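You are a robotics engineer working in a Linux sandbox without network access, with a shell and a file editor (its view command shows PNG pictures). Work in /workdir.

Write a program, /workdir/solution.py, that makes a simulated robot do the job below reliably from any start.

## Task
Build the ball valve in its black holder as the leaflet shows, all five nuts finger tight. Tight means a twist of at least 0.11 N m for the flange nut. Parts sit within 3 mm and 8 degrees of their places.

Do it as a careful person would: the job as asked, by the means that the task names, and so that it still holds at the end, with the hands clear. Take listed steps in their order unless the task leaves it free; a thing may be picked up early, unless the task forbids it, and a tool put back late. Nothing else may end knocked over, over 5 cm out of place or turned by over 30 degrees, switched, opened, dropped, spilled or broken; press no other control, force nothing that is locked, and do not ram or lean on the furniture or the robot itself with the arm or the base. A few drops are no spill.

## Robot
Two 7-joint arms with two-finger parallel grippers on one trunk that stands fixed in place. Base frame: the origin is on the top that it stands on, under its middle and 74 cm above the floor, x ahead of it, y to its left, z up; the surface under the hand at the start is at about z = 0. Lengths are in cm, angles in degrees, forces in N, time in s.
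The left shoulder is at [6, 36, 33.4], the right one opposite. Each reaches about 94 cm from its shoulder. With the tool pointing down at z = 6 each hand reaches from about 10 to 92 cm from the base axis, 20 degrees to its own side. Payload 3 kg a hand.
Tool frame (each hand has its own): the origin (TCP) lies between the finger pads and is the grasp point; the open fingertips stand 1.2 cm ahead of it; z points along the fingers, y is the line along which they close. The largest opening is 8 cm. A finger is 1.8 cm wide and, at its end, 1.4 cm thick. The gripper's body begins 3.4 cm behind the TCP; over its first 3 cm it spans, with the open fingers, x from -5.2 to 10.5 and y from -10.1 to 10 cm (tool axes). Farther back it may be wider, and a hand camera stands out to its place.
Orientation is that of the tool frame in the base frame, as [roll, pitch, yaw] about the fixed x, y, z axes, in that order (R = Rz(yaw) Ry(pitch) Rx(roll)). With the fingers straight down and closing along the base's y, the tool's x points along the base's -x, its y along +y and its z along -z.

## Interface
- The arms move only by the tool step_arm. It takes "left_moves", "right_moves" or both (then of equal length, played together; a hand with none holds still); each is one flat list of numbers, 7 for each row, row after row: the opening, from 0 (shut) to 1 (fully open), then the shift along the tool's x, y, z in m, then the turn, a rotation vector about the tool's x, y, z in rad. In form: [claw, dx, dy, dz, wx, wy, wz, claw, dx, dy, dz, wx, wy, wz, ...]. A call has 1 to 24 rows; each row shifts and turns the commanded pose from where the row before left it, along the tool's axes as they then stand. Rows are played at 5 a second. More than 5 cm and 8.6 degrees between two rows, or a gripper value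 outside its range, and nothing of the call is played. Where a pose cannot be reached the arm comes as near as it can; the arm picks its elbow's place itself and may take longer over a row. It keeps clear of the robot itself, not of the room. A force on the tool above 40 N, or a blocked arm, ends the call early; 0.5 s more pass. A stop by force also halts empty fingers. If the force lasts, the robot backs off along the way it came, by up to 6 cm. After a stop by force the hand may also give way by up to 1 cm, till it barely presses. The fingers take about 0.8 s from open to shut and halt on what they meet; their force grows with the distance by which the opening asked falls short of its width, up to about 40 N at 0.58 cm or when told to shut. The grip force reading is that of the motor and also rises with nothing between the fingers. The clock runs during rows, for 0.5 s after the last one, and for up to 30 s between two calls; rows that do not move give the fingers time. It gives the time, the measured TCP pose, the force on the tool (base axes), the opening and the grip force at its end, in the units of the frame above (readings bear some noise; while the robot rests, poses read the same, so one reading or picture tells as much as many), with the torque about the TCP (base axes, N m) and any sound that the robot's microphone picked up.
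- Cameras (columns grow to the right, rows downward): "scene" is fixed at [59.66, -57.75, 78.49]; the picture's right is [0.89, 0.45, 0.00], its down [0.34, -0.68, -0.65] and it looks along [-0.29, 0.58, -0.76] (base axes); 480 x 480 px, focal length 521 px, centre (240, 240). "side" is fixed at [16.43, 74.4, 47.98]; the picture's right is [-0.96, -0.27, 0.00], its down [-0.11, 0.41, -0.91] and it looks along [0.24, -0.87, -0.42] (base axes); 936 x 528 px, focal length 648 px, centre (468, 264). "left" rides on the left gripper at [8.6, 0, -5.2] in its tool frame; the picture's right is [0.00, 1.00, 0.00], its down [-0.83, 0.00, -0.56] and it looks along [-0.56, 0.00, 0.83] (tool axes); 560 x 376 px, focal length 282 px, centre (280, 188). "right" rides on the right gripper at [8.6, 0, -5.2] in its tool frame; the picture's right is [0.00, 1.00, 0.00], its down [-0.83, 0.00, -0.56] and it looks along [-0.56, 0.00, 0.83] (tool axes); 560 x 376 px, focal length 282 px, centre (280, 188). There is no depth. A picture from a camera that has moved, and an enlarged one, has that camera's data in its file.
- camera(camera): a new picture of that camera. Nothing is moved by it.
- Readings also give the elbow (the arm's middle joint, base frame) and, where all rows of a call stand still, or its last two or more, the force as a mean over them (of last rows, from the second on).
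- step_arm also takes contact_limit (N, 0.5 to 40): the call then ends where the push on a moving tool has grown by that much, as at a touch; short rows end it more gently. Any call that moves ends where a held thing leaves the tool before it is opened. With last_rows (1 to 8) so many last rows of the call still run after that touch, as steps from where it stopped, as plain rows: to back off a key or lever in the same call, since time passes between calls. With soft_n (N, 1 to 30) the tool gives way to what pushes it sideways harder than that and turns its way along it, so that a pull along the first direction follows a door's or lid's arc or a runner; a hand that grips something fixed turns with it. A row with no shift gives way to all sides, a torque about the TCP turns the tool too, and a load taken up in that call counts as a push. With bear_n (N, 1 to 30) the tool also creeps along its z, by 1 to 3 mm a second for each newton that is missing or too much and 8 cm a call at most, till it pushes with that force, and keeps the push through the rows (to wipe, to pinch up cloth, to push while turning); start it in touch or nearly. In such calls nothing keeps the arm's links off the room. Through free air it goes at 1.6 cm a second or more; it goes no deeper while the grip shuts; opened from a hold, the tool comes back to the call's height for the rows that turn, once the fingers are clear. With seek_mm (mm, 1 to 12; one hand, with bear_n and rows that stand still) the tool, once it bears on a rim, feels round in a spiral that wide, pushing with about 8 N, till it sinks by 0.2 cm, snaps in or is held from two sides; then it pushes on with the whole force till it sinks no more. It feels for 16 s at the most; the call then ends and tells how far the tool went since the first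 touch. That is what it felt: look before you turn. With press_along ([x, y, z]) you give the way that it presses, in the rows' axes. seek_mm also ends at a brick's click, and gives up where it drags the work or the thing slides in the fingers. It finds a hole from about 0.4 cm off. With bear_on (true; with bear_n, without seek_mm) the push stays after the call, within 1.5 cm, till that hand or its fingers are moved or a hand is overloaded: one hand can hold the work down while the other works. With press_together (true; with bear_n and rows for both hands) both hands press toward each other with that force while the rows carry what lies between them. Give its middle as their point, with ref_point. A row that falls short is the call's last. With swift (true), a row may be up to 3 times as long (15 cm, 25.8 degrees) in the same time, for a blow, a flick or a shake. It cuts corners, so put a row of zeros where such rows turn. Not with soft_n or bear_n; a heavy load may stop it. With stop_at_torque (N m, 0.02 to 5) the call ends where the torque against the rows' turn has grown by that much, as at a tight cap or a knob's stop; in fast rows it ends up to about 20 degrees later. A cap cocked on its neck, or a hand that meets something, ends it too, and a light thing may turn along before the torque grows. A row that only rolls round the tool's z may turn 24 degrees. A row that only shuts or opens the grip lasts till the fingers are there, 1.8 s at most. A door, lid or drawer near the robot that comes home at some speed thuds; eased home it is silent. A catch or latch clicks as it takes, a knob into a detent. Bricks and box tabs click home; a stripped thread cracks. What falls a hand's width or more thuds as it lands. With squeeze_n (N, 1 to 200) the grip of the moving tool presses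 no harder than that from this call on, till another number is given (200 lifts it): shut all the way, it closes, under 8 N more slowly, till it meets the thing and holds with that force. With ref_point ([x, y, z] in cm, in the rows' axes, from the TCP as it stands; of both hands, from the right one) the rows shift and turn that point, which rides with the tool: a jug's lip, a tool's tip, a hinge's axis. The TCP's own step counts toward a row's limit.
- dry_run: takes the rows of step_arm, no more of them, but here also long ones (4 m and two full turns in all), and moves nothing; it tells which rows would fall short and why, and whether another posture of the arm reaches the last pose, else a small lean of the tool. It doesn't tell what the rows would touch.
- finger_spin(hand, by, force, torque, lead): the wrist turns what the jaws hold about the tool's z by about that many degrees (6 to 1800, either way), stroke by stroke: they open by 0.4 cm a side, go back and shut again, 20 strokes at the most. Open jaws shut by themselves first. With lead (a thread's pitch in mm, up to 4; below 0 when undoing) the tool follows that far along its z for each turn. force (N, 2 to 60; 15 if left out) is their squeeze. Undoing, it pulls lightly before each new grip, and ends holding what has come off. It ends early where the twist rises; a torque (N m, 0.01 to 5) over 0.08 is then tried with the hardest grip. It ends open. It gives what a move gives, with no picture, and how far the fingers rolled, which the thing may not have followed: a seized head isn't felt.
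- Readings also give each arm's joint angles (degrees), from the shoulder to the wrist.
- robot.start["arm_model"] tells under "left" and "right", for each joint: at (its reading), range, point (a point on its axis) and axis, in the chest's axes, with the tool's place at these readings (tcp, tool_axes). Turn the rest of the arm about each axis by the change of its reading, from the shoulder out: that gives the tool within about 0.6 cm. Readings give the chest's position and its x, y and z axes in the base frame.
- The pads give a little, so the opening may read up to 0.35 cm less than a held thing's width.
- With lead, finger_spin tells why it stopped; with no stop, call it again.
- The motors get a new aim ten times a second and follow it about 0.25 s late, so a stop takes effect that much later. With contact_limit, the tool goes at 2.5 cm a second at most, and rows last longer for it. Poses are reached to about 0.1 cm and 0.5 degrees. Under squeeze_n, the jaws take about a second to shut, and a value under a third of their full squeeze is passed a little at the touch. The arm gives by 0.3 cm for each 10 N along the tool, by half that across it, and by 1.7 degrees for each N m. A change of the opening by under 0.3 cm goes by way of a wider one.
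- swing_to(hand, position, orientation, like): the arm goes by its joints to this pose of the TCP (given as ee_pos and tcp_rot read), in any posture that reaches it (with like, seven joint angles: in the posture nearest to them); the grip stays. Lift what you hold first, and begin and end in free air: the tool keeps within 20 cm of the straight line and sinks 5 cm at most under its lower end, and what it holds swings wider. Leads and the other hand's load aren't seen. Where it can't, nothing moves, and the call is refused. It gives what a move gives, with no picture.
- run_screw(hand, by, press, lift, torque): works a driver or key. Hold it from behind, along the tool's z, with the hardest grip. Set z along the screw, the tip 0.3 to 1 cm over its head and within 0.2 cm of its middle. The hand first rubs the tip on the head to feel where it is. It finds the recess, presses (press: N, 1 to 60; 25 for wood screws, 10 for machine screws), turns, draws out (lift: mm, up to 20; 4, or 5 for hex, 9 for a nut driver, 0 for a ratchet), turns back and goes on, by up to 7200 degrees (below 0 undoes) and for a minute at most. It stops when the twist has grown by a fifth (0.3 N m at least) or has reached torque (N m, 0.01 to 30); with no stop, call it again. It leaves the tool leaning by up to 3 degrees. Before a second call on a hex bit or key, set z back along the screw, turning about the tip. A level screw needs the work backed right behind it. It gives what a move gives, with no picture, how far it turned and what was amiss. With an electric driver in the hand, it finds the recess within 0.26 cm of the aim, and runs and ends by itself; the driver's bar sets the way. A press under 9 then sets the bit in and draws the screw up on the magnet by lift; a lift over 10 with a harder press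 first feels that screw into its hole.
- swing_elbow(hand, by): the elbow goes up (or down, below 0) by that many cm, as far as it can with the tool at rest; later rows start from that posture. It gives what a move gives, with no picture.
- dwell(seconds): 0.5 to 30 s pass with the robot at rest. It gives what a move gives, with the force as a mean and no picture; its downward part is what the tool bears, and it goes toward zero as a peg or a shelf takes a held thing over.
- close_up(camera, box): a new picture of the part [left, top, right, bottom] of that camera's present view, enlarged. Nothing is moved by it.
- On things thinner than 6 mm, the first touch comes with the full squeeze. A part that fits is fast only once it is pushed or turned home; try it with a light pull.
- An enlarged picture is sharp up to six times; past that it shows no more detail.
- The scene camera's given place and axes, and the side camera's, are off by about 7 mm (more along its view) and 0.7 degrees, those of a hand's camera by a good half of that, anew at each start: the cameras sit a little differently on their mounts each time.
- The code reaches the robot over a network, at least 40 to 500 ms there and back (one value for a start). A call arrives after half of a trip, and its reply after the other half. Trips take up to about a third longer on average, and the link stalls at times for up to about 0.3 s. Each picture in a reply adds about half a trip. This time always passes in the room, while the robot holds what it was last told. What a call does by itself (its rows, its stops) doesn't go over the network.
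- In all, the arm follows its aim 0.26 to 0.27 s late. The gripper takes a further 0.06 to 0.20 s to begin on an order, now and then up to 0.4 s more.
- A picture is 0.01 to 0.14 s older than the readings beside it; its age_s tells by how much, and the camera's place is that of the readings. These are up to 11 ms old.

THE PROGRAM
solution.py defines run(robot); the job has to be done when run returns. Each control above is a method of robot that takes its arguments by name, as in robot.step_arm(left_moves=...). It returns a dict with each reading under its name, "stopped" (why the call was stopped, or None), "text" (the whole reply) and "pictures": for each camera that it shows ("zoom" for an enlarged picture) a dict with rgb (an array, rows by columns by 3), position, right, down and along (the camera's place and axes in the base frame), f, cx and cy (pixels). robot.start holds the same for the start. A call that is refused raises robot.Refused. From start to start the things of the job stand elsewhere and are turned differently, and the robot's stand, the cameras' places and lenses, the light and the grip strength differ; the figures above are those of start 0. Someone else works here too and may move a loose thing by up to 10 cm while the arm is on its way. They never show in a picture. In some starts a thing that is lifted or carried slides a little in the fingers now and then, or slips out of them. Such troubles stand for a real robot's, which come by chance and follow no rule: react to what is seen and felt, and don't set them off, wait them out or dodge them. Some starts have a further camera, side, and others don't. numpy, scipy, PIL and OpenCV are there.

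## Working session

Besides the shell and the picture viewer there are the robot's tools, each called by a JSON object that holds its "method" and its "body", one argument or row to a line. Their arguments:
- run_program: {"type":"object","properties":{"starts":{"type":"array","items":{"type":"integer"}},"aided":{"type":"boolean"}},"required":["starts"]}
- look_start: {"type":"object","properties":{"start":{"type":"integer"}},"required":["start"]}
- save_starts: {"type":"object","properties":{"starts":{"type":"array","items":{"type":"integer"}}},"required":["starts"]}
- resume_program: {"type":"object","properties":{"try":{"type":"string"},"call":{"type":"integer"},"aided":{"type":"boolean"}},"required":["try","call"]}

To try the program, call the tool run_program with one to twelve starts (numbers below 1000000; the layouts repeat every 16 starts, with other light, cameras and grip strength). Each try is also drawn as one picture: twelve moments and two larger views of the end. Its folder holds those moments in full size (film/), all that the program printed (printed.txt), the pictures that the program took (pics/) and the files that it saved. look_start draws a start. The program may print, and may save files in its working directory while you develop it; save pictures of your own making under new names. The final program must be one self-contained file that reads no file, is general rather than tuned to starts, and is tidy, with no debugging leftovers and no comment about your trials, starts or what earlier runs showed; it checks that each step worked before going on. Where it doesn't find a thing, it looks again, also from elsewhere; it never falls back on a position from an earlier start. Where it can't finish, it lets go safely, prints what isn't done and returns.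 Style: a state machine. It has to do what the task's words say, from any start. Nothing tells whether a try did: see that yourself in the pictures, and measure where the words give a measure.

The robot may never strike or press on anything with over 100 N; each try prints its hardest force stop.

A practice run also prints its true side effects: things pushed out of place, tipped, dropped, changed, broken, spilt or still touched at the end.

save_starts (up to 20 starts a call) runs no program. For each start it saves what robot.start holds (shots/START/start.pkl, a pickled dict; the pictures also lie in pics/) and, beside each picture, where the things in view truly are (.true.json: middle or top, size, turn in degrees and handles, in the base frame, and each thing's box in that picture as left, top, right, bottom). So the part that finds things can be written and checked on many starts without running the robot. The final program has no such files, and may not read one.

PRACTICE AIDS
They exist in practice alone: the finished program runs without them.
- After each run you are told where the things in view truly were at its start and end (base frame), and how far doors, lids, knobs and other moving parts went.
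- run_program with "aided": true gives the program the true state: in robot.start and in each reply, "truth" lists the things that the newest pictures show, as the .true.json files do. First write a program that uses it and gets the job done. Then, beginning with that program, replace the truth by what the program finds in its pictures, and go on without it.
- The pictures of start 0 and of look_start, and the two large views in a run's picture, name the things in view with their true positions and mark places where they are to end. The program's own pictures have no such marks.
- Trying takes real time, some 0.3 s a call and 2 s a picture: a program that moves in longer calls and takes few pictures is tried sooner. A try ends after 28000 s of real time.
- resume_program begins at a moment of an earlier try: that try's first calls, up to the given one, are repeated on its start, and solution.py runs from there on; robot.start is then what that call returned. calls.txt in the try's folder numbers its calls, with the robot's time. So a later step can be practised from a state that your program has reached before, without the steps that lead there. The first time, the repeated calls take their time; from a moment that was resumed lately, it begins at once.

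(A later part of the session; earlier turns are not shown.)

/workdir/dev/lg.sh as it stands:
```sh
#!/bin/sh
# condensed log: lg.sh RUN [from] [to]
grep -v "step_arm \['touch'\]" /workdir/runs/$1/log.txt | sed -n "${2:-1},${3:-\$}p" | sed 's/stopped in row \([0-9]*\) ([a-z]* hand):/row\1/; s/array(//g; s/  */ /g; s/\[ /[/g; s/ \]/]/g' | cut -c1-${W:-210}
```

```bash
cd /workdir
for s in 1 27 21 22 26 31 29 18; do echo "== $s"; grep -n "PRINT\|REFUSED\|force\|Traceback" runs/022_start$s/log.txt | grep -v "touch" | cut -c1-230 | head -24; tail -2 runs/022_start$s/log.txt | head -1 | cut -c1-100; done
```

```text
== 1
362:[766 1547s]   PRINT steel washer: it cannot be reached
371:[770 1553s]   PRINT steel washer: it cannot be reached
380:[774 1558s]   PRINT steel washer: it cannot be reached
389:[778 1564s]   PRINT steel washer: it cannot be reached
398:[782 1569s]   PRINT steel washer: it cannot be reached
407:[786 1574s]   PRINT steel washer: it cannot be reached
416:[790 1579s]   PRINT steel washer: it cannot be reached
418:[790 1579s]   PRINT left: 2 sim 1579 cpu 122
[790 1579s] RECOVER steel washer cpu 122 real 1655 rss 297
== 27
80:[251 458s]    ! step_arm ['stopped in row 1 (right hand): the force on the tool passed its limit at 40 N (the readings are from after the stop); the commanded pose is now the measured one']
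81:[252 461s]   PRINT gasket: the grip missed
421:[939 1884s]    ! step_arm ['stopped in row 4 (right hand): the force on the tool passed its limit at 40 N (the readings are from after the stop) (hand on the other arm); the commanded pose is now the measured one']
422:[940 1885s]    ! step_arm ['stopped in row 3 (left hand): the force on the tool passed its limit at 40 N (the readings are from after the stop) (hand on the other arm); the commanded pose is now the measured one']
423:[940 1885s] REFUSED swing_to right [ 19.2 -22.3  69.7] it found no way there; nothing moved
425:[949 1902s]   PRINT The valve is built.
426:[949 1902s]   PRINT left: 0 sim 1902 cpu 159
[949 1902s]   PRINT The valve is built.
== 21
407:[862 1851s]   PRINT steel washer: it cannot be reached
416:[866 1857s]   PRINT steel washer: it cannot be reached
444:[904 1922s]   PRINT nut: it cannot be reached
453:[908 1929s]   PRINT nut: it cannot be reached
462:[912 1936s]   PRINT nut: it cannot be reached
471:[916 1944s]   PRINT nut: it cannot be reached
480:[920 1951s]   PRINT nut: it cannot be reached
489:[924 1959s]   PRINT nut: it cannot be reached
498:[928 1966s]   PRINT nut: it cannot be reached
500:[928 1966s]   PRINT left: 1 sim 1966 cpu 163
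[928 1966s] RECOVER nut cpu 163 real 1949 rss 300
== 22
6:[6 8s] REFUSED swing_to right [17.4 16.1 33. ] it found no way there; nothing moved
9:[8 12s] REFUSED swing_to right [17.4 16.1 33. ] it found no way there; nothing moved
88:[114 215s]   PRINT seat: it slipped out
144:[163 299s] REFUSED swing_to left [-10.5  45.5  69.7] it found no way there; nothing moved
227:[255 477s]   PRINT ball: the grip missed
321:[339 608s]   PRINT gasket: it slipped out
336:[352 644s]   PRINT gasket: the fingers met something
352:[366 667s]   PRINT gasket: the grip missed
1165:[1065 2019s] REFUSED swing_to right [24.5 35.2 33. ] it found no way there; nothing moved
1170:[1069 2030s] REFUSED swing_to left [-10.5  45.5  69.7] it found no way there; nothing moved
1172:[1071 2035s] REFUSED swing_to left [-10.5  45.5  69.7] it found no way there; nothing moved
1312:[1191 2295s]    ! step_arm ['head pan, tilt: [6.2, 61.6]', 'stopped in row 5 (right hand): the force on the tool passed its limit at 40 N (the readings are from after the stop) (hand on the other arm); the commanded pose is n
1313:[1192 2296s]    ! step_arm ['head pan, tilt: [6.2, 61.7]', 'stopped in row 3 (left hand): the force on the tool passed its limit at 40 N (the readings are from after the stop) (hand on the other arm); the commanded pose is no
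1314:[1192 2296s] REFUSED swing_to right [ 18.  -21.2  69.7] it found no way there; nothing moved
1323:[1201 2312s]   PRINT The valve is built.
1324:[1201 2312s]   PRINT left: 0 sim 2312 cpu 228
[1201 2312s]   PRINT The valve is built.
== 26
2:[9 13s] REFUSED swing_to left [ 18.  -14.9  33. ] it found no way there; nothing moved
3:[11 19s] REFUSED swing_to left [ 18.  -14.9  33. ] it found no way there; nothing moved
7:[88 198s] REFUSED swing_to right [-8.  12.6 33. ] it found no way there; nothing moved
40:[156 313s] REFUSED swing_to right [-8.5 12.5 33. ] it found no way there; nothing moved
73:[227 439s]   PRINT gasket: the grip missed
85:[254 489s]   PRINT gasket: it slipped out
118:[319 612s] REFUSED swing_to left [ 25.8 -30.1  33. ] it found no way there; nothing moved
119:[321 617s] REFUSED swing_to left [ 25.8 -30.1  33. ] it found no way there; nothing moved
305:[675 1464s] REFUSED swing_to left [-2.9 52.8 69.7] it found no way there; nothing moved
309:[721 1572s] REFUSED swing_to left [ -1.9 -15.2  33. ] it found no way there; nothing moved
427:[965 2076s]   PRINT The valve is built.
428:[965 2076s]   PRINT left: 0 sim 2076 cpu 155
[965 2076s]   PRINT The valve is built.
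== 31
14:[122 234s]   PRINT seat: its place cannot be reached
20:[132 246s]   PRINT seat: it slipped out
42:[189 353s] REFUSED swing_to right [22.8  2.4 37. ] it found no way there; nothing moved
43:[191 359s] REFUSED swing_to right [22.8  2.4 37. ] it found no way there; nothing moved
44:[191 359s] REFUSED swing_to right [21.4  1.9 37. ] it found no way there; nothing moved
45:[193 361s] REFUSED swing_to right [21.4  1.9 37. ] it found no way there; nothing moved
49:[223 443s] REFUSED swing_to left [-3.7 19.6 69.7] it found no way there; nothing moved
50:[249 487s] REFUSED swing_to right [ -9.4 -11.3  37. ] it found no way there; nothing moved
52:[259 535s] REFUSED swing_to right [11.8 12.9 33. ] it found no way there; nothing moved
53:[261 541s] REFUSED swing_to right [11.8 12.9 33. ] it found no way there; nothing moved
55:[268 552s] REFUSED swing_to right [ 5.  16.8 33. ] it found no way there; nothing moved
56:[270 558s] REFUSED swing_to right [ 5.  16.8 33. ] it found no way there; nothing moved
57:[270 558s] REFUSED swing_to right [13.  17.8 33. ] it found no way there; nothing moved
58:[272 560s] REFUSED swing_to right [13.  17.8 33. ] it found no way there; nothing moved
60:[274 566s]   PRINT seat: no seat is to be seen
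63:[292 596s] REFUSED swing_to right [21.4  1.9 37. ] it found no way there; nothing moved
64:[292 596s] REFUSED swing_to right [22.8  2.4 37. ] it found no way there; nothing moved
65:[294 597s] REFUSED swing_to right [22.8  2.4 37. ] it found no way there; nothing moved
70:[368 778s] REFUSED swing_to right [11.8 12.9 33. ] it found no way there; nothing moved
71:[370 786s] REFUSED swing_to right [11.8 12.9 33. ] it found no way there; nothing moved
73:[375 797s] REFUSED swing_to right [20.4 14.8 33. ] it found no way there; nothing moved
74:[377 804s] REFUSED swing_to right [20.4 14.8 33. ] it found no way there; nothing moved
76:[381 812s]   PRINT seat: no seat is to be seen
79:[399 842s] REFUSED swing_to right [19.6  0.1 37. ] it found no way there; nothing moved
[900 1998s] RECOVER seat cpu 757 real 1957 rss 362
== 29
325:[729 1378s]   PRINT lever: the fingers met something
416:[902 1704s]   PRINT The valve is built.
417:[902 1704s]   PRINT left: 0 sim 1704 cpu 131
[902 1704s]   PRINT The valve is built.
== 18
408:[899 1853s]    ! step_arm ['stopped in row 5 (left hand): the force on the tool passed its limit at 58 N (the readings are from after the stop) (hand on the other arm); the commanded pose is now the measured one']
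409:[900 1854s]    ! step_arm ['stopped in row 3 (left hand): the force on the tool passed its limit at 54 N (the readings are from after the stop) (hand on the other arm); the commanded pose is now the measured one']
411:[911 1883s]   PRINT The valve is built.
412:[911 1883s]   PRINT left: 0 sim 1883 cpu 134
[911 1883s]   PRINT The valve is built.
```

```bash
cd /workdir && W=200 sh dev/lg.sh 022_start1 | tail -95 | head -55; echo; W=200 sh dev/lg.sh 022_start21 | tail -125 | head -75
```

```text
[701 1442s] held v179 same [0.03 0. 1.05] open 2.74 | [0. 0. 1.]
[701 1442s] INSERT gland bush cpu 106 real 1525 rss 297
[702 1442s] stem [180] top [0. 0.12 13.15] yaw 11.0 | ball [-0.1 0.1 7.4] y11 t0
[706 1452s] NOT IN h 1.27 off [0.08 0.02] F [-0.4, 0.7, 0.2] T [0.03, 0.01, 0.02]
[708 1454s] held v181 same [0.03 0. 1.05] open 2.74 | [-0. -0.1 1.1]
[709 1454s] stem [182] top [0.01 0.11 13.15] yaw 10.9 | ball [-0.1 0.1 7.4] y11 t0
[713 1465s] in h 0.15 off [-0.02 0.] F [-0.6, 0.0, -1.2] T [-0.01, 0.0, 0.03]
[713 1465s] in h 0.15 off [-0.02 0.] F [-0.6, 0.0, -1.2] T [-0.01, 0.0, 0.03]
[714 1466s] CHECK gland bush cpu 106 real 1552 rss 297
[718 1469s] stem [183, 184] top [-0. 0.12 13.15] yaw 11.3 | ball [-0.1 0.1 7.4] y11 t0
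[718 1469s] placed [183, 184] [0.01 0.11 9.92] yaw -0.0 tilt 1.5 h 0.02 merit 1.03 | gland [0. 0.1 9.9] y-57 t0
[718 1469s] TICK_OFF gland bush cpu 106 real 1555 rss 297
[718 1469s] SQUARE_UP lever cpu 106 real 1555 rss 297
[722 1474s] approach 4 #0 right cost 0.3 lean 1 yaw 101 lift 0.09 w 0.81
[729 1484s] FIND lever cpu 106 real 1567 rss 297
[734 1490s] examine lever True [185, 186] [30.63 7.44 2.17] yaw -6.2 tilt 5.1 {'lever': 1.23} | lever [28.3 7.7 2.1] y-5 t0
[734 1490s] PICK lever cpu 109 real 1574 rss 297
[739 1507s] approach 6 #0 left cost 1.2 lean 5 yaw -96 lift 0.20 w 1.93
[744 1513s] gripped 1.97 refit [0.01 0. -0.02] err [-0.04 -0.03 -0.14] F [0.6, -0.1, 0.3]
[747 1516s] held v188 same [4.56 0. 0.95] open 1.97 | [-0.5 0.1 0.9]
[747 1516s] CARRY lever cpu 110 real 1590 rss 297
[750 1521s] held v189 same [4.56 0. 0.95] open 1.97 | [-0.4 0. 1.]
[750 1521s] INSERT lever cpu 111 real 1595 rss 297
[751 1521s] stem [190] top [-0.05 0.09 13.15] yaw 0.0 | ball [0. 0.1 7.4] y0 t0
[754 1530s] in h -0.09 off [0. -0.01] F [-0.8, -0.5, -0.6] T [0.01, -0.04, -0.02]
[755 1531s] CHECK lever cpu 111 real 1612 rss 297
[759 1534s] stem [191, 192] top [-0.05 0.07 13.15] yaw 0.0 | ball [0. 0.1 7.4] y0 t1
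[759 1534s] placed [191, 192] [7.22 0.04 10.28] yaw -0.6 tilt 8.2 h 0.27 merit 1.05 | lever [5. 0.1 10.6] y0 t7
[762 1540s] stem [191, 192, 193] top [-0.01 0.07 13.15] yaw 0.0 | ball [0. 0.1 7.4] y0 t1
[762 1540s] placed [191, 192, 193] [7.32 0.04 10.27] yaw -0.5 tilt 6.7 h 0.08 merit 1.16 | lever [5. 0.1 10.6] y0 t7
[762 1540s] TICK_OFF lever cpu 112 real 1620 rss 297
[762 1540s] FIND steel washer cpu 112 real 1620 rss 297
[766 1547s] examine steel washer True [194, 195] [-18.47 8.78 0.82] yaw 90.1 tilt 2.4 {'steel ': 0.96} | steel [-18.4 8.8 0.9] y2 t0
[766 1547s] PICK steel washer cpu 114 real 1625 rss 297
[766 1547s] approach 0 None
[766 1547s] approach 0 None
[766 1547s] approach 0 None
[766 1547s] approach 0 None
[766 1547s] PRINT steel washer: it cannot be reached
[766 1547s] RECOVER steel washer cpu 114 real 1626 rss 297
[766 1547s] FIND steel washer cpu 114 real 1626 rss 297
[770 1553s] examine steel washer True [196, 197] [-18.47 8.76 0.8] yaw 119.8 tilt 1.6 {'steel ': 1.03} | steel [-18.4 8.8 0.9] y2 t0
[770 1553s] PICK steel washer cpu 115 real 1631 rss 297
[770 1553s] approach 0 None
[770 1553s] approach 0 None
[770 1553s] approach 0 None
[770 1553s] approach 0 None
[770 1553s] PRINT steel washer: it cannot be reached
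[770 1553s] RECOVER steel washer cpu 115 real 1631 rss 297
[770 1553s] FIND steel washer cpu 115 real 1631 rss 297
[774 1558s] examine steel washer True [198, 199] [-18.48 8.75 0.79] yaw 170.0 tilt 1.9 {'steel ': 1.01} | steel [-18.4 8.8 0.9] y2 t0
[774 1558s] PICK steel washer cpu 116 real 1636 rss 297
[774 1558s] approach 0 None
[774 1558s] approach 0 None
[774 1558s] approach 0 None

[807 1755s] TICK_OFF gland bush cpu 122 real 1749 rss 300
[807 1755s] SQUARE_UP lever cpu 122 real 1749 rss 300
[811 1760s] approach 4 #0 left cost 0.5 lean 0 yaw 175 lift 0.22 w 0.81
[818 1771s] FIND lever cpu 122 real 1761 rss 300
[825 1784s] examine lever True [198, 199] [31.6 -1.46 1.26] yaw 26.5 tilt 0.0 {'lever': 1.25} | lever [29.5 -2.7 1.3] y27 t0
[825 1784s] PICK lever cpu 125 real 1772 rss 300
[828 1794s] approach 4 #0 left cost 1.2 lean 0 yaw -63 lift 0.22 w 1.93
[833 1801s] gripped 1.95 refit [-0.04 -0.02 -0.07] err [-0.05 -0.05 -0.05] F [-1.4, 0.1, 2.3]
[836 1804s] held v201 same [5.77 -0. 0.88] open 1.95 | [0.8 -0.1 0.8]
[836 1804s] CARRY lever cpu 127 real 1785 rss 300
[839 1809s] held v202 same [5.77 -0. 0.88] open 1.95 | [0.8 0. 0.8]
[839 1809s] INSERT lever cpu 128 real 1790 rss 300
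[840 1809s] stem [203] top [-0.02 0.06 13.15] yaw 0.0 | ball [-0. -0.1 7.4] y0 t0
[843 1818s] NOT IN h 0.67 off [0.05 -0.15] F [-1.3, -0.5, 0.9] T [0.08, 0.01, 0.03]
[845 1821s] held v204 same [5.77 -0. 0.88] open 1.95 | [0.9 -0. 0.8]
[846 1821s] stem [205] top [-0.04 -0.03 13.15] yaw -0.0 | ball [-0. -0.1 7.4] y0 t0
[849 1830s] NOT IN h 0.61 off [0.05 -0.02] F [-0.3, -0.6, -0.8] T [0.0, 0.0, -0.01]
[850 1834s] ! step_arm ['the left tool went since the first touch: [-0.05, -0.14, -0.71]', 'row2 it sank and bears again, or is held from two sides; the commanded pose is now the measured one']
[850 1834s] in h -0.63 off [-0. -0.14] F [0.2, -1.2, 1.6] T [-0.01, 0.05, -0.01]
[851 1836s] CHECK lever cpu 129 real 1830 rss 300
[855 1839s] stem [206, 207] top [-0.04 0.03 13.15] yaw 0.0 | ball [-0. -0.1 7.4] y0 t1
[855 1839s] placed [206, 207] [7.3 0.06 10.28] yaw -0.2 tilt 8.8 h 0.35 merit 1.03 | lever [5.1 0. 10.5] y0 t8
[858 1845s] stem [206, 207, 208] top [-0.04 0.03 13.15] yaw 0.0 | ball [-0. -0.1 7.4] y0 t1
[858 1845s] placed [206, 207, 208] [7.38 0.06 10.25] yaw -0.2 tilt 7.0 h 0.09 merit 1.11 | lever [5.1 0. 10.5] y0 t8
[858 1845s] TICK_OFF lever cpu 131 real 1838 rss 300
[858 1845s] FIND steel washer cpu 131 real 1838 rss 300
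[862 1851s] examine steel washer True [209, 210] [-18.15 7.22 0.75] yaw 49.0 tilt 5.9 {'steel ': 1.02} | steel [-18.2 7.1 0.9] y-6 t0
[862 1851s] PICK steel washer cpu 132 real 1843 rss 300
[862 1851s] approach 0 None
[862 1851s] approach 0 None
[862 1851s] approach 0 None
[862 1851s] approach 0 None
[862 1851s] PRINT steel washer: it cannot be reached
[862 1851s] RECOVER steel washer cpu 133 real 1844 rss 300
[862 1851s] FIND steel washer cpu 133 real 1844 rss 300
[866 1857s] examine steel washer True [211, 212] [-18.15 7.22 0.75] yaw -0.0 tilt 4.3 {'steel ': 1.01} | steel [-18.2 7.1 0.9] y-6 t0
[866 1857s] PICK steel washer cpu 134 real 1849 rss 300
[866 1857s] approach 0 None
[866 1857s] approach 0 None
[866 1857s] approach 0 None
[866 1857s] approach 0 None
[866 1857s] PRINT steel washer: it cannot be reached
[866 1857s] RECOVER steel washer cpu 134 real 1849 rss 300
[866 1857s] FIND steel washer cpu 134 real 1849 rss 300
[870 1863s] examine steel washer True [213, 214] [-18.15 7.21 0.75] yaw -140.1 tilt 4.9 {'steel ': 0.96} | steel [-18.2 7.1 0.9] y-6 t0
[870 1863s] PICK steel washer cpu 136 real 1854 rss 300
[870 1863s] approach 0 None
[870 1863s] approach 0 None
[873 1872s] approach 3 #0 left cost 3.5 lean 3 yaw -50 lift 0.32 w 2.15
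[878 1880s] gripped 2.07 refit [-0.01 -0. -0.] err [-0.01 -0.07 -0.14] F [-0.5, 1.2, -0.4]
[881 1882s] held v216 same [-0.12 0. 1.36] open 2.07 | [0.1 0. 1.2]
[881 1882s] CARRY steel washer cpu 136 real 1867 rss 300
[884 1887s] held v217 same [-0.12 0. 1.36] open 2.07 | [0. 0.1 1.2]
[884 1887s] INSERT steel washer cpu 137 real 1872 rss 300
[885 1887s] stem [218] top [0.08 -0.02 13.15] yaw 0.0 | ball [-0. -0.1 7.4] y0 t1
[888 1895s] in h 0.12 off [0.11 -0.07] F [0.6, 0.4, -0.3] T [0.04, 0.01, -0.02]
[889 1897s] CHECK steel washer cpu 137 real 1885 rss 300
[893 1900s] stem [219, 220] top [0.14 0.03 13.15] yaw -0.0 | ball [-0. -0.1 7.4] y0 t1
[893 1900s] placed [219, 220] [0.13 0.07 11.73] yaw -0.0 tilt 0.6 h 0.03 merit 0.82 | steel [0.1 0. 11.8] y-16 t7
[893 1900s] TICK_OFF steel washer cpu 137 real 1888 rss 300
[893 1900s] FIND nut cpu 137 real 1888 rss 300
[900 1912s] examine nut False [221, 222, 223] [-32.17 -4.56 1.18] yaw -117.3 tilt 5.4 {'nut': 0.72} | 
[904 1922s] examine nut True [224, 225] [11.32 0.22 0.53] yaw -55.2 tilt 108.2 {'nut': 1.17} | nut [11.2 0.1 0.8] y87 t101
[904 1922s] PICK nut cpu 145 real 1907 rss 300
[904 1922s] approach 0 None
[904 1922s] approach 0 None
[904 1922s] approach 0 None
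[904 1922s] approach 0 None
[904 1922s] PRINT nut: it cannot be reached
[904 1922s] RECOVER nut cpu 146 real 1907 rss 300
[904 1922s] FIND nut cpu 146 real 1907 rss 300
[908 1929s] examine nut True [226, 227] [11.23 0.23 0.6] yaw -86.0 tilt 101.3 {'nut': 1.15} | nut [11.2 0.1 0.8] y87 t101
[908 1929s] PICK nut cpu 148 real 1914 rss 300
[908 1929s] approach 0 None
[908 1929s] approach 0 None
```

```bash
cd /workdir && cat src/d_vision.py src/e_finding.py
```

```text
# ---------------------------------------------------------------- pictures and edge fitting


class View:
    """A picture and its camera's pose.

    Pixels that bulky things cover are masked out; blockers are bodies close to what is looked at.
    """

    def __init__(self, picture, mount=None):
        self.rgb = np.ascontiguousarray(picture["rgb"])
        self.f = picture["f"]
        self.centre = np.array([picture["cx"], picture["cy"]]) - 0.5
        axes = np.column_stack([picture["right"], picture["down"], picture["along"]])
        self.reported = frame(picture["position"], Rotation.from_matrix(axes).as_matrix())
        self.pose = self.reported if mount is None else self.reported @ mount
        self.size = np.array(self.rgb.shape[1::-1])
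        self.masked = np.zeros(self.rgb.shape[:2], np.uint8)
        self.blockers = []
        self._gradients, self._responses = {}, {}

    @property
    def eye(self):
        return self.pose[:3, 3]

    def project(self, points):
        local = (np.asarray(points, float) - self.eye) @ self.pose[:3, :3]
        return local[..., :2] / np.maximum(local[..., 2:], 1e-3) * self.f + self.centre

    def ray(self, pixels):
        xy = (np.asarray(pixels, float) - self.centre) / self.f
        return np.concatenate([xy, np.ones_like(xy[..., :1])], axis=-1) @ self.pose[:3, :3].T

    def on_level(self, pixels, z):
        ray = self.ray(pixels)
        return self.eye + ray * (z - self.eye[2]) / np.minimum(ray[..., 2:], -1e-3)

    def scale(self, point):
        """Pixels to the cm at a point."""
        return self.f / max((point - self.eye) @ self.pose[:3, 2], 1.0)

    def silhouette(self, slabs, pose):
        covered = np.zeros_like(self.masked)
        for slab in slabs:
            points = apply(pose, slab.hull())
            ahead = (points - self.eye) @ self.pose[:3, 2]
            if ahead.max() > 1:
                farthest = points[np.argmax(ahead)]
                share = np.clip((ahead.max() - 1) / np.maximum(ahead.max() - ahead, 1e-6), 0, 1)
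                pixels = self.project(farthest + share[:, None] * (points - farthest))
                cv2.fillConvexPoly(covered, cv2.convexHull(np.round(pixels).astype(np.int32)), 1)
        return covered

    def mask(self, slabs, pose, margin=0):
        """Mask what the slabs cover, and so many pixels round it."""
        self.masked |= cv2.dilate(self.silhouette(slabs, pose), np.ones((2 * margin + 1,) * 2, np.uint8))

    def shows(self, points, margin=3):
        pixels = self.project(points)
        shown = ((pixels > margin) & (pixels < self.size - 1 - margin)).all(-1)
        shown[shown] = self.masked[tuple(pixels[shown].astype(int).T[::-1])] == 0
        for shape, pose in self.blockers:
            back = inverse(pose)
            shown[shown] = ~shape.hides(apply(back, points[shown]), apply(back, self.eye))
        return shown

    def without(self, shape, others=()):
        """The same picture with this shape no longer among the blockers, and with further ones."""
        view = copy.copy(self)
        view.blockers = [body for body in self.blockers if body[0] is not shape] + list(others)
        return view

    def rgb_at(self, points):
        return self.rgb[tuple(np.round(self.project(points)).astype(int).T[::-1])].astype(np.float32)

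    def colours(self, rgb):
        """Which of these pixels of the picture are plainly green, red or of brass."""
        sample = self.rgb[::8, ::8].astype(np.float32) + 6
        red, green, blue = np.moveaxis(rgb.astype(np.float32) + 6, -1, 0)
        blue = blue * np.clip(np.median(sample[..., 1] / sample[..., 2]), 0.8, 1.15)
        is_red = (red > 1.7 * green) & (green < 1.35 * blue)
        return {"green": (green > 1.15 * blue) & (green > 1.25 * red),
                "red": is_red,
                "brass": (red > 1.35 * blue) & (red > 0.85 * green) & ~is_red}

    def gradients(self, blur, zoom=1.0):
        image = np.sqrt(self.rgb.astype(np.float32) + 8) * 20
        image = cv2.GaussianBlur(cv2.resize(image, None, fx=zoom, fy=zoom, interpolation=cv2.INTER_AREA), (0, 0), blur)
        return [cv2.Sobel(image, cv2.CV_32F, *order) * (blur / 8) for order in ((1, 0), (0, 1))]

    def responses(self, zoom):
        """For eight directions, how surely (in per cent) an edge runs across each pixel of the shrunken picture."""
        if zoom not in self._responses:
            gx, gy = self.gradients(0.9, zoom)
            xx, xy, yy = (gx * gx).sum(-1), (gx * gy).sum(-1), (gy * gy).sum(-1)
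            maps = []
            for angle in np.arange(8) * np.pi / 8:
                c, s = float(np.cos(angle)), float(np.sin(angle))
                strength = np.sqrt(np.maximum(4 * (c * c * xx + 2 * c * s * xy + s * s * yy) - 3 * (xx + yy), 0))
                worth = strength / (strength + 6)
                maps.append(np.pad(worth - 0.5 * cv2.blur(worth, (9, 9)), 1))
            self._responses[zoom] = np.round(100 * np.array(maps)).astype(np.int8)
        return self._responses[zoom]

    def sweep(self, shape, pose, offsets, grain):
        """The summed edge response of the shape at each offset from the pose, and its number of points."""
        points, _, normals = self.model_edges(shape, pose, rough=True)
        step = len(points) // 120 + 1
        zoom = min(1.0, round(1 / (grain * self.scale(pose[:3, 3])), 1) or 0.1)
        maps = self.responses(zoom)
        direction = np.round(np.arctan2(normals[::step, 1], normals[::step, 0]) * 8 / np.pi).astype(int) % 8
        local = ((points[::step] - self.eye) @ self.pose[:3, :3]).astype(np.float32)
        moved = (offsets @ self.pose[:3, :3]).astype(np.float32)
        gain = np.float32(self.f * zoom) / np.maximum(local[:, 2, None] + moved[:, 2], 1)
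        column, row = (np.clip((local[:, k, None] + moved[:, k]) * gain + float((self.centre[k] + 0.5) * zoom + 1),
                               0, maps.shape[2 - k] - 1).astype(np.int32) for k in (0, 1))
        index = (direction[:, None].astype(np.int32) * maps.shape[1] + row) * maps.shape[2] + column
        return maps.take(index).sum(0, dtype=np.int16) * (step / 100), len(points)

    def edge_strength(self, pixels, normals, blur):
        """The contrast across the normals at these pixels (n, k, 2), less that along them."""
        if blur not in self._gradients:
            self._gradients[blur] = self.gradients(blur)
        gx, gy = (cv2.remap(g, pixels.astype(np.float32), None, cv2.INTER_LINEAR) for g in self._gradients[blur])
        nx, ny = normals[:, 0, None, None], normals[:, 1, None, None]
        across = ((gx * nx + gy * ny) ** 2).sum(-1)
        along = ((gy * nx - gx * ny) ** 2).sum(-1)
        return np.sqrt(np.maximum(across - 3 * along, 0))

    def model_edges(self, shape, pose, rough=False):
        """The shape's edge points that show here, their pixels and their normals in the picture."""
        eye = apply(inverse(pose), self.eye)
        points, tangents = shape.sketch(eye) if rough and np.linalg.norm(eye) > 25 else shape.edges(eye)
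        points, tangents = apply(pose, points), tangents @ pose[:3, :3].T
        shown = self.shows(points)
        points, tangents = points[shown], tangents[shown]
        pixels = self.project(points)
        direction = unit(self.project(points + 0.01 * tangents) - pixels)
        return points, pixels, direction[:, ::-1] * [1, -1]

    def match(self, pixels, normals, reach):
        """For each model edge, the offset of the likeliest picture edge within reach, and its weight."""
        blur = 1.0 if reach < 8 else 1.6
        offsets = np.linspace(-reach, reach, 2 * int(np.ceil(reach / blur * 1.5)) + 1)
        strength = self.edge_strength(pixels[:, None] + offsets[:, None] * normals[:, None], normals, blur)
        before, here, after = strength[:, :-2], strength[:, 1:-1], strength[:, 2:]
        worth = here / (here + 6) * (here > before) * (here >= after) * (here > 0.8)
        best = np.argmax(worth * np.exp(-(offsets[1:-1] / reach) ** 2), axis=1)
        rows = np.arange(len(pixels))
        a, b, c = before[rows, best], here[rows, best], after[rows, best]
        fine = np.clip((c - a) / (2 * np.maximum(2 * b - a - c, 1e-6)), -0.5, 0.5)
        return offsets[best + 1] + fine * (offsets[1] - offsets[0]), worth[rows, best]

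    def sensitivity(self, points, normals):
        """How many pixels each edge moves along its normal per cm that its point moves."""
        local = (points - self.eye) @ self.pose[:3, :3]
        inward = -(normals * local[:, :2]).sum(1) / local[:, 2]
        return np.c_[normals, inward] * (self.f / local[:, 2:]) @ self.pose[:3, :3].T


def grid(radius, step, heights=(0.0,)):
    """Offsets that fill a level disc at each of the heights."""
    ticks = np.arange(-round(radius / step), round(radius / step) + 1) * step
    offsets = np.array(list(itertools.product(ticks, ticks, heights)))
    return offsets[np.hypot(offsets[:, 0], offsets[:, 1]) <= radius + step / 2]


def search(shape, poses, views, offsets, grain):
    """Each pose moved by the offset that best puts its edges on those in the views; the best comes first."""
    found = []
    for pose in poses:
        sums, counts = zip(*(view.sweep(shape, pose, offsets, grain) for view in views))
        scores = (np.sum(sums, axis=0) - 0.1 * sum(counts)) / np.sqrt(sum(counts) + 20)
        found.append((float(scores.max()), frame(offsets[np.argmax(scores)]) @ pose))
    return sorted(found, key=lambda entry: -entry[0])


def fit(shape, pose, views, spread, reaches=(0.3, 0.2, 0.12, 0.07, 0.05), prior=None):
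    """Pull the shape's edges onto those in the views.

    spread gives how far the pose may plausibly lie from the prior: three shifts (cm) and three turns
    (degrees) along the base axes, or a 6 x 6 matrix whose columns are such steps (cm and rad).
    """
    prior = pose if prior is None else prior
    if np.ndim(spread) == 1:
        spread = np.diag(np.r_[spread[:3], np.radians(spread[3:])])
    for reach in reaches:
        blocks = []
        for view in views:
            points, pixels, normals = view.model_edges(shape, pose)
            if len(points) >= 5:
                limit = max(2.5, reach * view.scale(pose[:3, 3]))
                offsets, worth = view.match(pixels, normals, limit)
                gain = view.sensitivity(points, normals)
                slopes = np.c_[gain, np.cross(points - pose[:3, 3], gain)]
                blocks.append(np.c_[np.c_[slopes, offsets] / limit, worth])
        if not blocks:
            break
        rows = np.vstack(blocks)
        moved = np.r_[pose[:3, 3] - prior[:3, 3], rotvec(pose @ inverse(prior))]
        amounts = robust_solve(rows[:, :6] @ spread, rows[:, 6] + rows[:, :6] @ moved, rows[:, 7], rows[:, 6])
        pose = nudged(prior, spread @ amounts)
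    return pose


def robust_solve(slopes, offsets, worth, misfit):
    """Least squares that shrugs off stray matches; each unknown has a prior of one."""
    for width in (1.0, 0.6, 0.4, 0.3, 0.25):
        weights = 4 * worth / (1 + (misfit / width) ** 2) ** 1.5
        normal = slopes.T @ (slopes * weights[:, None]) + np.eye(slopes.shape[1])
        amounts = np.linalg.solve(normal, slopes.T @ (weights * offsets))
        misfit = offsets - slopes @ amounts
    return amounts


def support(shape, pose, views, slack=0.04, along=None):
    """The share of the shape's visible edges that the views bear out.

    With along, each edge counts by how much a shift in that direction would move it.
    """
    borne, total = 0.0, 5.0 if along is None else 1.0
    for view in views:
        points, pixels, normals = view.model_edges(shape, pose)
        if len(points) >= 5:
            scale = view.scale(pose[:3, 3])
            limit = max(1.0, slack * scale)
            offsets, worth = view.match(pixels, normals, 2 * limit + 1)
            counts = np.ones(len(points)) if along is None else (view.sensitivity(points, normals) @ along / scale) ** 2
            borne += counts @ (np.minimum(2.5 * worth, 1) * np.exp(-(offsets / limit) ** 4 / 2))
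            total += counts.sum()
    return float(borne / total)


def calibrate(views, holder):
    """Find each hand camera's true mount and the holder's pose from each hand's views of the holder."""
    hands = list(views)
    guesses = [holder @ turn(Z, degrees) for degrees in (-3, -1.5, 0, 1.5, 3)]
    marks = HOLDER.rims[0, ::5]
    seen = {}
    for view in itertools.chain(*views.values()):
        view.pose = view.reported
        pose = search(HOLDER, guesses, [view], grid(2.0, 0.15), 0.15)[0][1]
        pose = fit(HOLDER_MARKS, pose, [view], (0.3, 0.3, 0.6, 1, 1, 1), (0.25, 0.15, 0.1))
        seen[view] = view.project(apply(pose, marks))
    spread = np.r_[1, 1, 0, 0, 0, 0.05, np.tile(np.repeat([0.5, 0.01], 3), len(hands))]
    steps, guess = np.zeros(len(spread)), holder
    for reach in (None, None, 0.15, 0.1, 0.07, 0.05, 0.05):
        blocks = []
        for k, hand in enumerate(hands):
            for view in views[hand]:
                view.pose = view.reported @ nudged(np.eye(4), steps[6 * k + 6:6 * k + 12])
                limit = max(2.5, (reach or 0.3) * view.scale(holder[:3, 3]))
                if reach:
                    points, pixels, normals = view.model_edges(HOLDER_MARKS, holder)
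                    offsets, worth = view.match(pixels, normals, limit)
                else:
                    points, normals = np.repeat(apply(holder, marks), 2, axis=0), np.tile(np.eye(2), (len(marks), 1))
                    offsets = (seen[view] - view.project(points[::2])).ravel()
                    worth = np.ones(len(points))
                gain = view.sensitivity(points, normals)
                slopes = np.zeros((len(points), len(spread)))
                slopes[:, :6] = np.c_[gain, np.cross(points - holder[:3, 3], gain)]
                slopes[:, 6 * k + 6:6 * k + 12] = -np.c_[gain @ view.pose[:3, :3],
                                                         np.cross(points - view.eye, gain) @ view.pose[:3, :3]]
                blocks.append(np.c_[np.c_[slopes, offsets] / limit, worth])
        rows = np.vstack(blocks)
        slopes, offsets, worth = rows[:, :-2], rows[:, -2], rows[:, -1]
        steps = spread * robust_solve(slopes * spread, offsets + slopes @ steps, worth, offsets * bool(reach))
        holder = nudged(guess, steps[:6])
    return {hand: nudged(np.eye(4), steps[6 * k + 6:6 * k + 12]) for k, hand in enumerate(hands)}, holder


def locate(kind, views, point, radius, ground, thorough=False):
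    """The pose of a part of this kind near the point, and the merit of that find."""
    radius += 0.25 * min(kind.reach - 1, 3)
    heights = np.arange(0, 1.7, 2.5 * kind.grain) if len(views) > 1 else (0.0, 0.8)
    floor = ground.height(point + grid(radius + 1, 1.0)).min()
    poses = [shift(*point[:2], floor - kind.lowest(rest)) @ rest for rest in kind.rests]
    spread = (0.2, 0.2, 0.3, 12, 12, 12) if len(views) > 1 else (0.2, 0.2, 0.1, 4, 4, 12)
    leaders = []
    for band in ([0.0], [0.8], heights) if thorough else (heights,):
        offsets = grid(radius, kind.grain * (2 if len(band) > 1 else 1.2), band)
        found = search(kind.shape, poses, views, offsets, 1.5 * kind.grain)
        tilts = [round(tilt_of(pose)) for _, pose in found]
        leaders += [pose for k, (_, pose) in enumerate(found) if k < 3 or tilts[k] not in tilts[:k]]
    pose, worth = best_fit(kind, leaders, views, spread)
    if thorough:
        poses = [frame(pose[:3, 3], rest[:3, :3]) for rest in kind.rests] + [pose @ roll for roll in spun([UPRIGHT], 10, 180)]
        found = search(kind.shape, poses, views, grid(0.12, 0.06, (-0.1, 0, 0.1)), 0.6 * kind.grain)
        pose, worth = best_fit(kind, [pose] + [each for _, each in found[:4]], views, spread)
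    return pose, worth


def best_fit(kind, poses, views, spread):
    reaches = kind.grain * np.array([3, 2.2, 1.5, 1, 0.7])
    fits = [fit(kind.shape, pose, views, spread, reaches) for pose in poses]
    return max(((pose, merit(kind, pose, views)) for pose in fits), key=lambda entry: entry[1])


def merit(kind, pose, views):
    """About 1 where the views show such a part in that pose, and well under 0.7 where they do not."""
    shown = max(view.shows(apply(pose, kind.shape.rims[0, ::3])).mean() for view in views)
    worth = support(kind.shape, pose, views) / kind.clarity * min(1.0, shown / 0.35)
    return worth if has_colour(kind, pose, views) else 0.6 * worth


def has_colour(kind, pose, views):
    """Whether the part's faces have its colour.  Brass may flare up white, and steel mirrors anything."""
    points, _, sides, faces = kind.shape.rims
    skin, normals = points - 0.18 * sides, faces
    if kind is SEAT:  # it is mostly seen edge-on
        skin, normals = np.vstack([skin, points - 0.25 * faces]), np.vstack([faces, sides])
    shades, shares = [], []
    for view in views:
        eye = apply(inverse(pose), view.eye)
        facing = (unit(eye - skin) * normals).sum(1) > 0.3 * (kind is SEAT)
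        inner = apply(pose, skin[facing & ~kind.shape.hides(skin, eye) if kind is SEAT else facing])
        outer = pose[:3, 3] + np.pad(circle(2 * kind.reach + 1).sample(0.5)[0], ((0, 0), (0, 1)))
        inner, outer = (view.rgb_at(spots[view.shows(spots)]) for spots in (inner, outer))
        if len(inner) > 5:
            around = np.median(outer.sum(1) if len(outer) > 5 else inner.sum(1))
            if kind.colour == "black":
                around = max(around, np.median(view.rgb[::8, ::8].sum(-1)))
            shades.append(np.median(inner.sum(1)) / around)
            shares.append({name: pixels.mean() for name, pixels in view.colours(inner).items()})
    if not shades:
        return False
    strongest = {name: max(share[name] for share in shares) for name in shares[0]}
    if kind.colour in strongest:
        return strongest[kind.colour] > 0.3 or (kind.colour == "brass" and min(shades) > 1.25)
    tints = [max(share.values()) for share in shares]
    if (np.mean(tints) if kind.colour == "white" else max(tints)) > 0.5:
        return False
    return (max(shades) < 0.75) == (kind.colour == "black") or kind in (NUT, BALL)


def settled(kind, pose, views, ground):
    """The pose made exact if the part plainly stands flat on a level surface."""
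    under = ground.height(apply(pose, kind.shape.rims[0]))
    for rest in (UPRIGHT, FLIPPED):
        tilt = align((pose @ rest)[:3, 2], Z)
        level = frame(pose[:3, 3], (tilt @ pose)[:3, :3])
        level[2, 3] += under.max() - kind.lowest(level)
        if np.ptp(under) < 0.1 and angle_of(tilt) < 20 / np.sqrt(kind.reach) and distance(level, pose) < 0.3:
            level, worth = best_fit(kind, [level], views, (0.2, 0.2, 0.02, 0, 0, 10))
            if worth > merit(kind, pose, views) - 0.12:
                return level
    return pose


def slid(kind, pose, pinched, axis, view):
    """The pose of a part that is pinched at a point along an axis: this one, unless it has plainly sunk or tipped."""
    downward = unit(np.cross(axis, np.cross(axis, Z)))

    def worth(candidate):
        return support(kind.shape, candidate, [view], 0.06, downward) + support(kind.shape, candidate, [view], 0.06)

    def refined(start, freedom):
        tipping = np.r_[np.cross(axis, start[:3, 3] - pinched), axis]
        spread = np.array([np.r_[0.005 * X, 0, 0, 0], np.r_[0.005 * Y, 0, 0, 0], np.r_[0.02 * axis, 0, 0, 0],
                           np.r_[freedom * downward, 0, 0, 0], 0.3 * freedom * tipping]).T
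        return fit(kind.shape, start, [view], spread, (0.15, 0.1, 0.06, 0.04))

    sunk = np.outer(np.arange(-0.1, 2.0, 0.08), downward)
    tipped = [frame(pinched) @ turn(axis, degrees) @ frame(-pinched) @ pose for degrees in range(-45, 46, 3)]
    poses = [refined(pose, 0.01), refined(max((frame(offset) @ pose for offset in sunk), key=worth), 0.03),
             refined(search(kind.shape, tipped, [view], sunk, kind.grain)[0][1], 0.05)]
    best = np.argmax([worth(each) - handicap for each, handicap in zip(poses, (0, 0.2, 0.4))])
    changed = np.linalg.norm(apply(poses[best], kind.focus) - apply(pose, kind.focus)) > 0.25 \
        or angle_of(inverse(pose) @ poses[best]) > 6
    now, before = (support(kind.shape, each, [view], 0.06) / kind.clarity for each in (poses[best], poses[0]))
    return poses[best] if best and changed and now > np.clip(1.8 * before, 0.42, 0.7) else pose


def blobs(view, colour, least_area, height):
    """The middles of the patches of this colour that are at least so many square cm, the largest first."""
    mask = view.colours(cv2.blur(view.rgb, (3, 3)))[colour].astype(np.uint8) & (1 - view.masked)
    _, _, stats, middles = cv2.connectedComponentsWithStats(cv2.morphologyEx(mask, cv2.MORPH_CLOSE, np.ones((5, 5))))
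    points = view.on_level(middles[1:], height)
    areas = stats[1:, cv2.CC_STAT_AREA] / np.array([view.scale(point) ** 2 for point in points])
    return [points[k] for k in np.argsort(-areas) if areas[k] > least_area]


def knots(view):
    """Points of the table round which edges run every way, each with its strength."""
    scale = view.scale(view.on_level(view.centre, 1.0))
    zoom = min(1.0, round(10 / scale, 1))
    gx, gy = view.gradients(0.9, zoom)
    damping = 1 / (np.sqrt((gx * gx + gy * gy).sum(-1)) + 3)
    xx, xy, yy = (cv2.GaussianBlur((a * b).sum(-1) * damping, (0, 0), 0.7 * scale * zoom)
                  for a, b in ((gx, gx), (gx, gy), (gy, gy)))
    strength = (xx + yy) / 2 - np.hypot((xx - yy) / 2, xy)
    peaks = (strength == ndimage.maximum_filter(strength, int(1.1 * scale * zoom) | 1)) & (strength > 1.2)
    points = view.on_level((np.argwhere(peaks)[:, ::-1] + 0.5) / zoom - 0.5, 1.2)
    shown = view.shows(points, 8)
    return list(zip(strength[peaks][shown], points[shown]))


@dataclass(eq=False)
class Spot:
    """Something that lies about: for each kind that it might be, its pose and the merit of that guess."""
    point: np.ndarray
    guesses: dict
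    views: list = field(default_factory=list)  # the close views, once it has been examined

    LUMP = Shape([Slab(circle(1.5), -0.6, 0.4)])

    @property
    def kind(self):
        best = max(self.guesses, key=self.merit)
        return best if self.merit(best) > 0.7 else None

    @property
    def pose(self):
        return frame(self.point) if self.kind is None else self.guesses[self.kind][0]

    @property
    def body(self):
        return self.LUMP if self.kind is None else self.kind.shape, self.pose

    def merit(self, kind):
        return self.guesses[kind][1] if kind in self.guesses else 0.0

    def promise(self, kind):
        return 1.6 * self.merit(kind) - 0.6 * max(map(self.merit, self.guesses))

    def covers(self, point, margin):
        shape, pose = self.body
        return shape.depth(apply(inverse(pose), point * [1, 1, 0] + np.outer(np.arange(0, 12, 0.3), Z))).max() > -margin


def guess(kinds, views, point, radius, ground):
    return Spot(point, {kind: locate(kind, views, point, radius, ground) for kind in kinds})


def find_spots(views, area, known, wanted, ground):
    """The spots in these views that are not known yet, as guesses among the wanted kinds.

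    area holds points that cover the part of the table that counts.
    """
    def showing(point):
        shown = [view for view in views if view.shows(point[None], 8)[0]]
        return sorted(shown, key=lambda view: np.linalg.norm(view.project(point) - view.centre))[:2]

    def strongest_knots():
        return sorted((knot for view in views for knot in knots(view)
                       if np.linalg.norm(area - knot[1], axis=1).min() < 3), key=lambda knot: -knot[0])

    found = []
    for kind in [kind for kind in (GASKET, LEVER, BONNET) if kind in wanted]:
        if kind is BONNET:
            points = [point for _, point in strongest_knots()]
        else:
            points = [point for view in views for point in blobs(view, kind.colour, 5, 1.3)[:1]]
        spots = [guess([kind], showing(point), point, 1.5, ground) for point in points[:25] if showing(point)]
        best = max(spots, key=lambda spot: spot.merit(kind), default=None)
        if best and best.kind:
            found.append(best)
            for view in views:
                view.mask(kind.shape.solids, best.pose, 3)
    small = [kind for kind in wanted if kind not in (GASKET, LEVER, BONNET)]
    for strength, point in strongest_knots():
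        kinds = small if strength > 3 else [kind for kind in small if kind is STEEL_WASHER]
        if kinds and not any(spot.covers(point, 0.5) for spot in known + found):
            found.append(guess(kinds, showing(point), point, 1.2, ground))
    return found


def find_holder(view):
    """The holder's pose, with its y axis away from the robot, or None."""
    brightness = view.rgb.max(-1).astype(np.float32)

    def surroundings(point):
        pixels = view.project(point * [1, 1, 0] + np.c_[circle(11).sample(0.5)[0], np.ones(68)])
        return np.percentile(cv2.remap(brightness, pixels[None].astype(np.float32), None, cv2.INTER_LINEAR,
                                       borderMode=cv2.BORDER_REPLICATE), 30)

    found = [search(HOLDER, [shift(*point[:2]) @ turn(Z, yaw) for yaw in range(0, 180, 6)], [view], grid(4, 0.3), 0.25)[0]
             for point in sorted(blobs(view, "brass", 8, 4.5), key=surroundings)[:3]]
    if not found:
        return None
    pose = fit(HOLDER, max(found, key=lambda entry: entry[0])[1], [view], (0.5, 0.5, 0, 0, 0, 4), (0.6, 0.4, 0.3))
    if support(HOLDER, pose, [view], 0.25) < 0.6:
        return None
    return pose if pose[:2, 1] @ pose[:2, 3] > 0 else pose @ turn(Z, 180)


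def find_leaflet(views, holder):
    """The leaflet's pose behind the holder, or None."""
    guesses = [holder @ shift(y=20) @ turn(Z, yaw) for yaw in np.arange(-16, 17, 2)]
    pose = search(LEAFLET, guesses, views, grid(17, 0.5), 0.5)[0][1]
    pose = fit(LEAFLET, pose, views, (1, 1, 0, 0, 0, 2), (0.8, 0.5, 0.4))
    return pose if support(LEAFLET, pose, views, 0.4) > 0.5 else None
```

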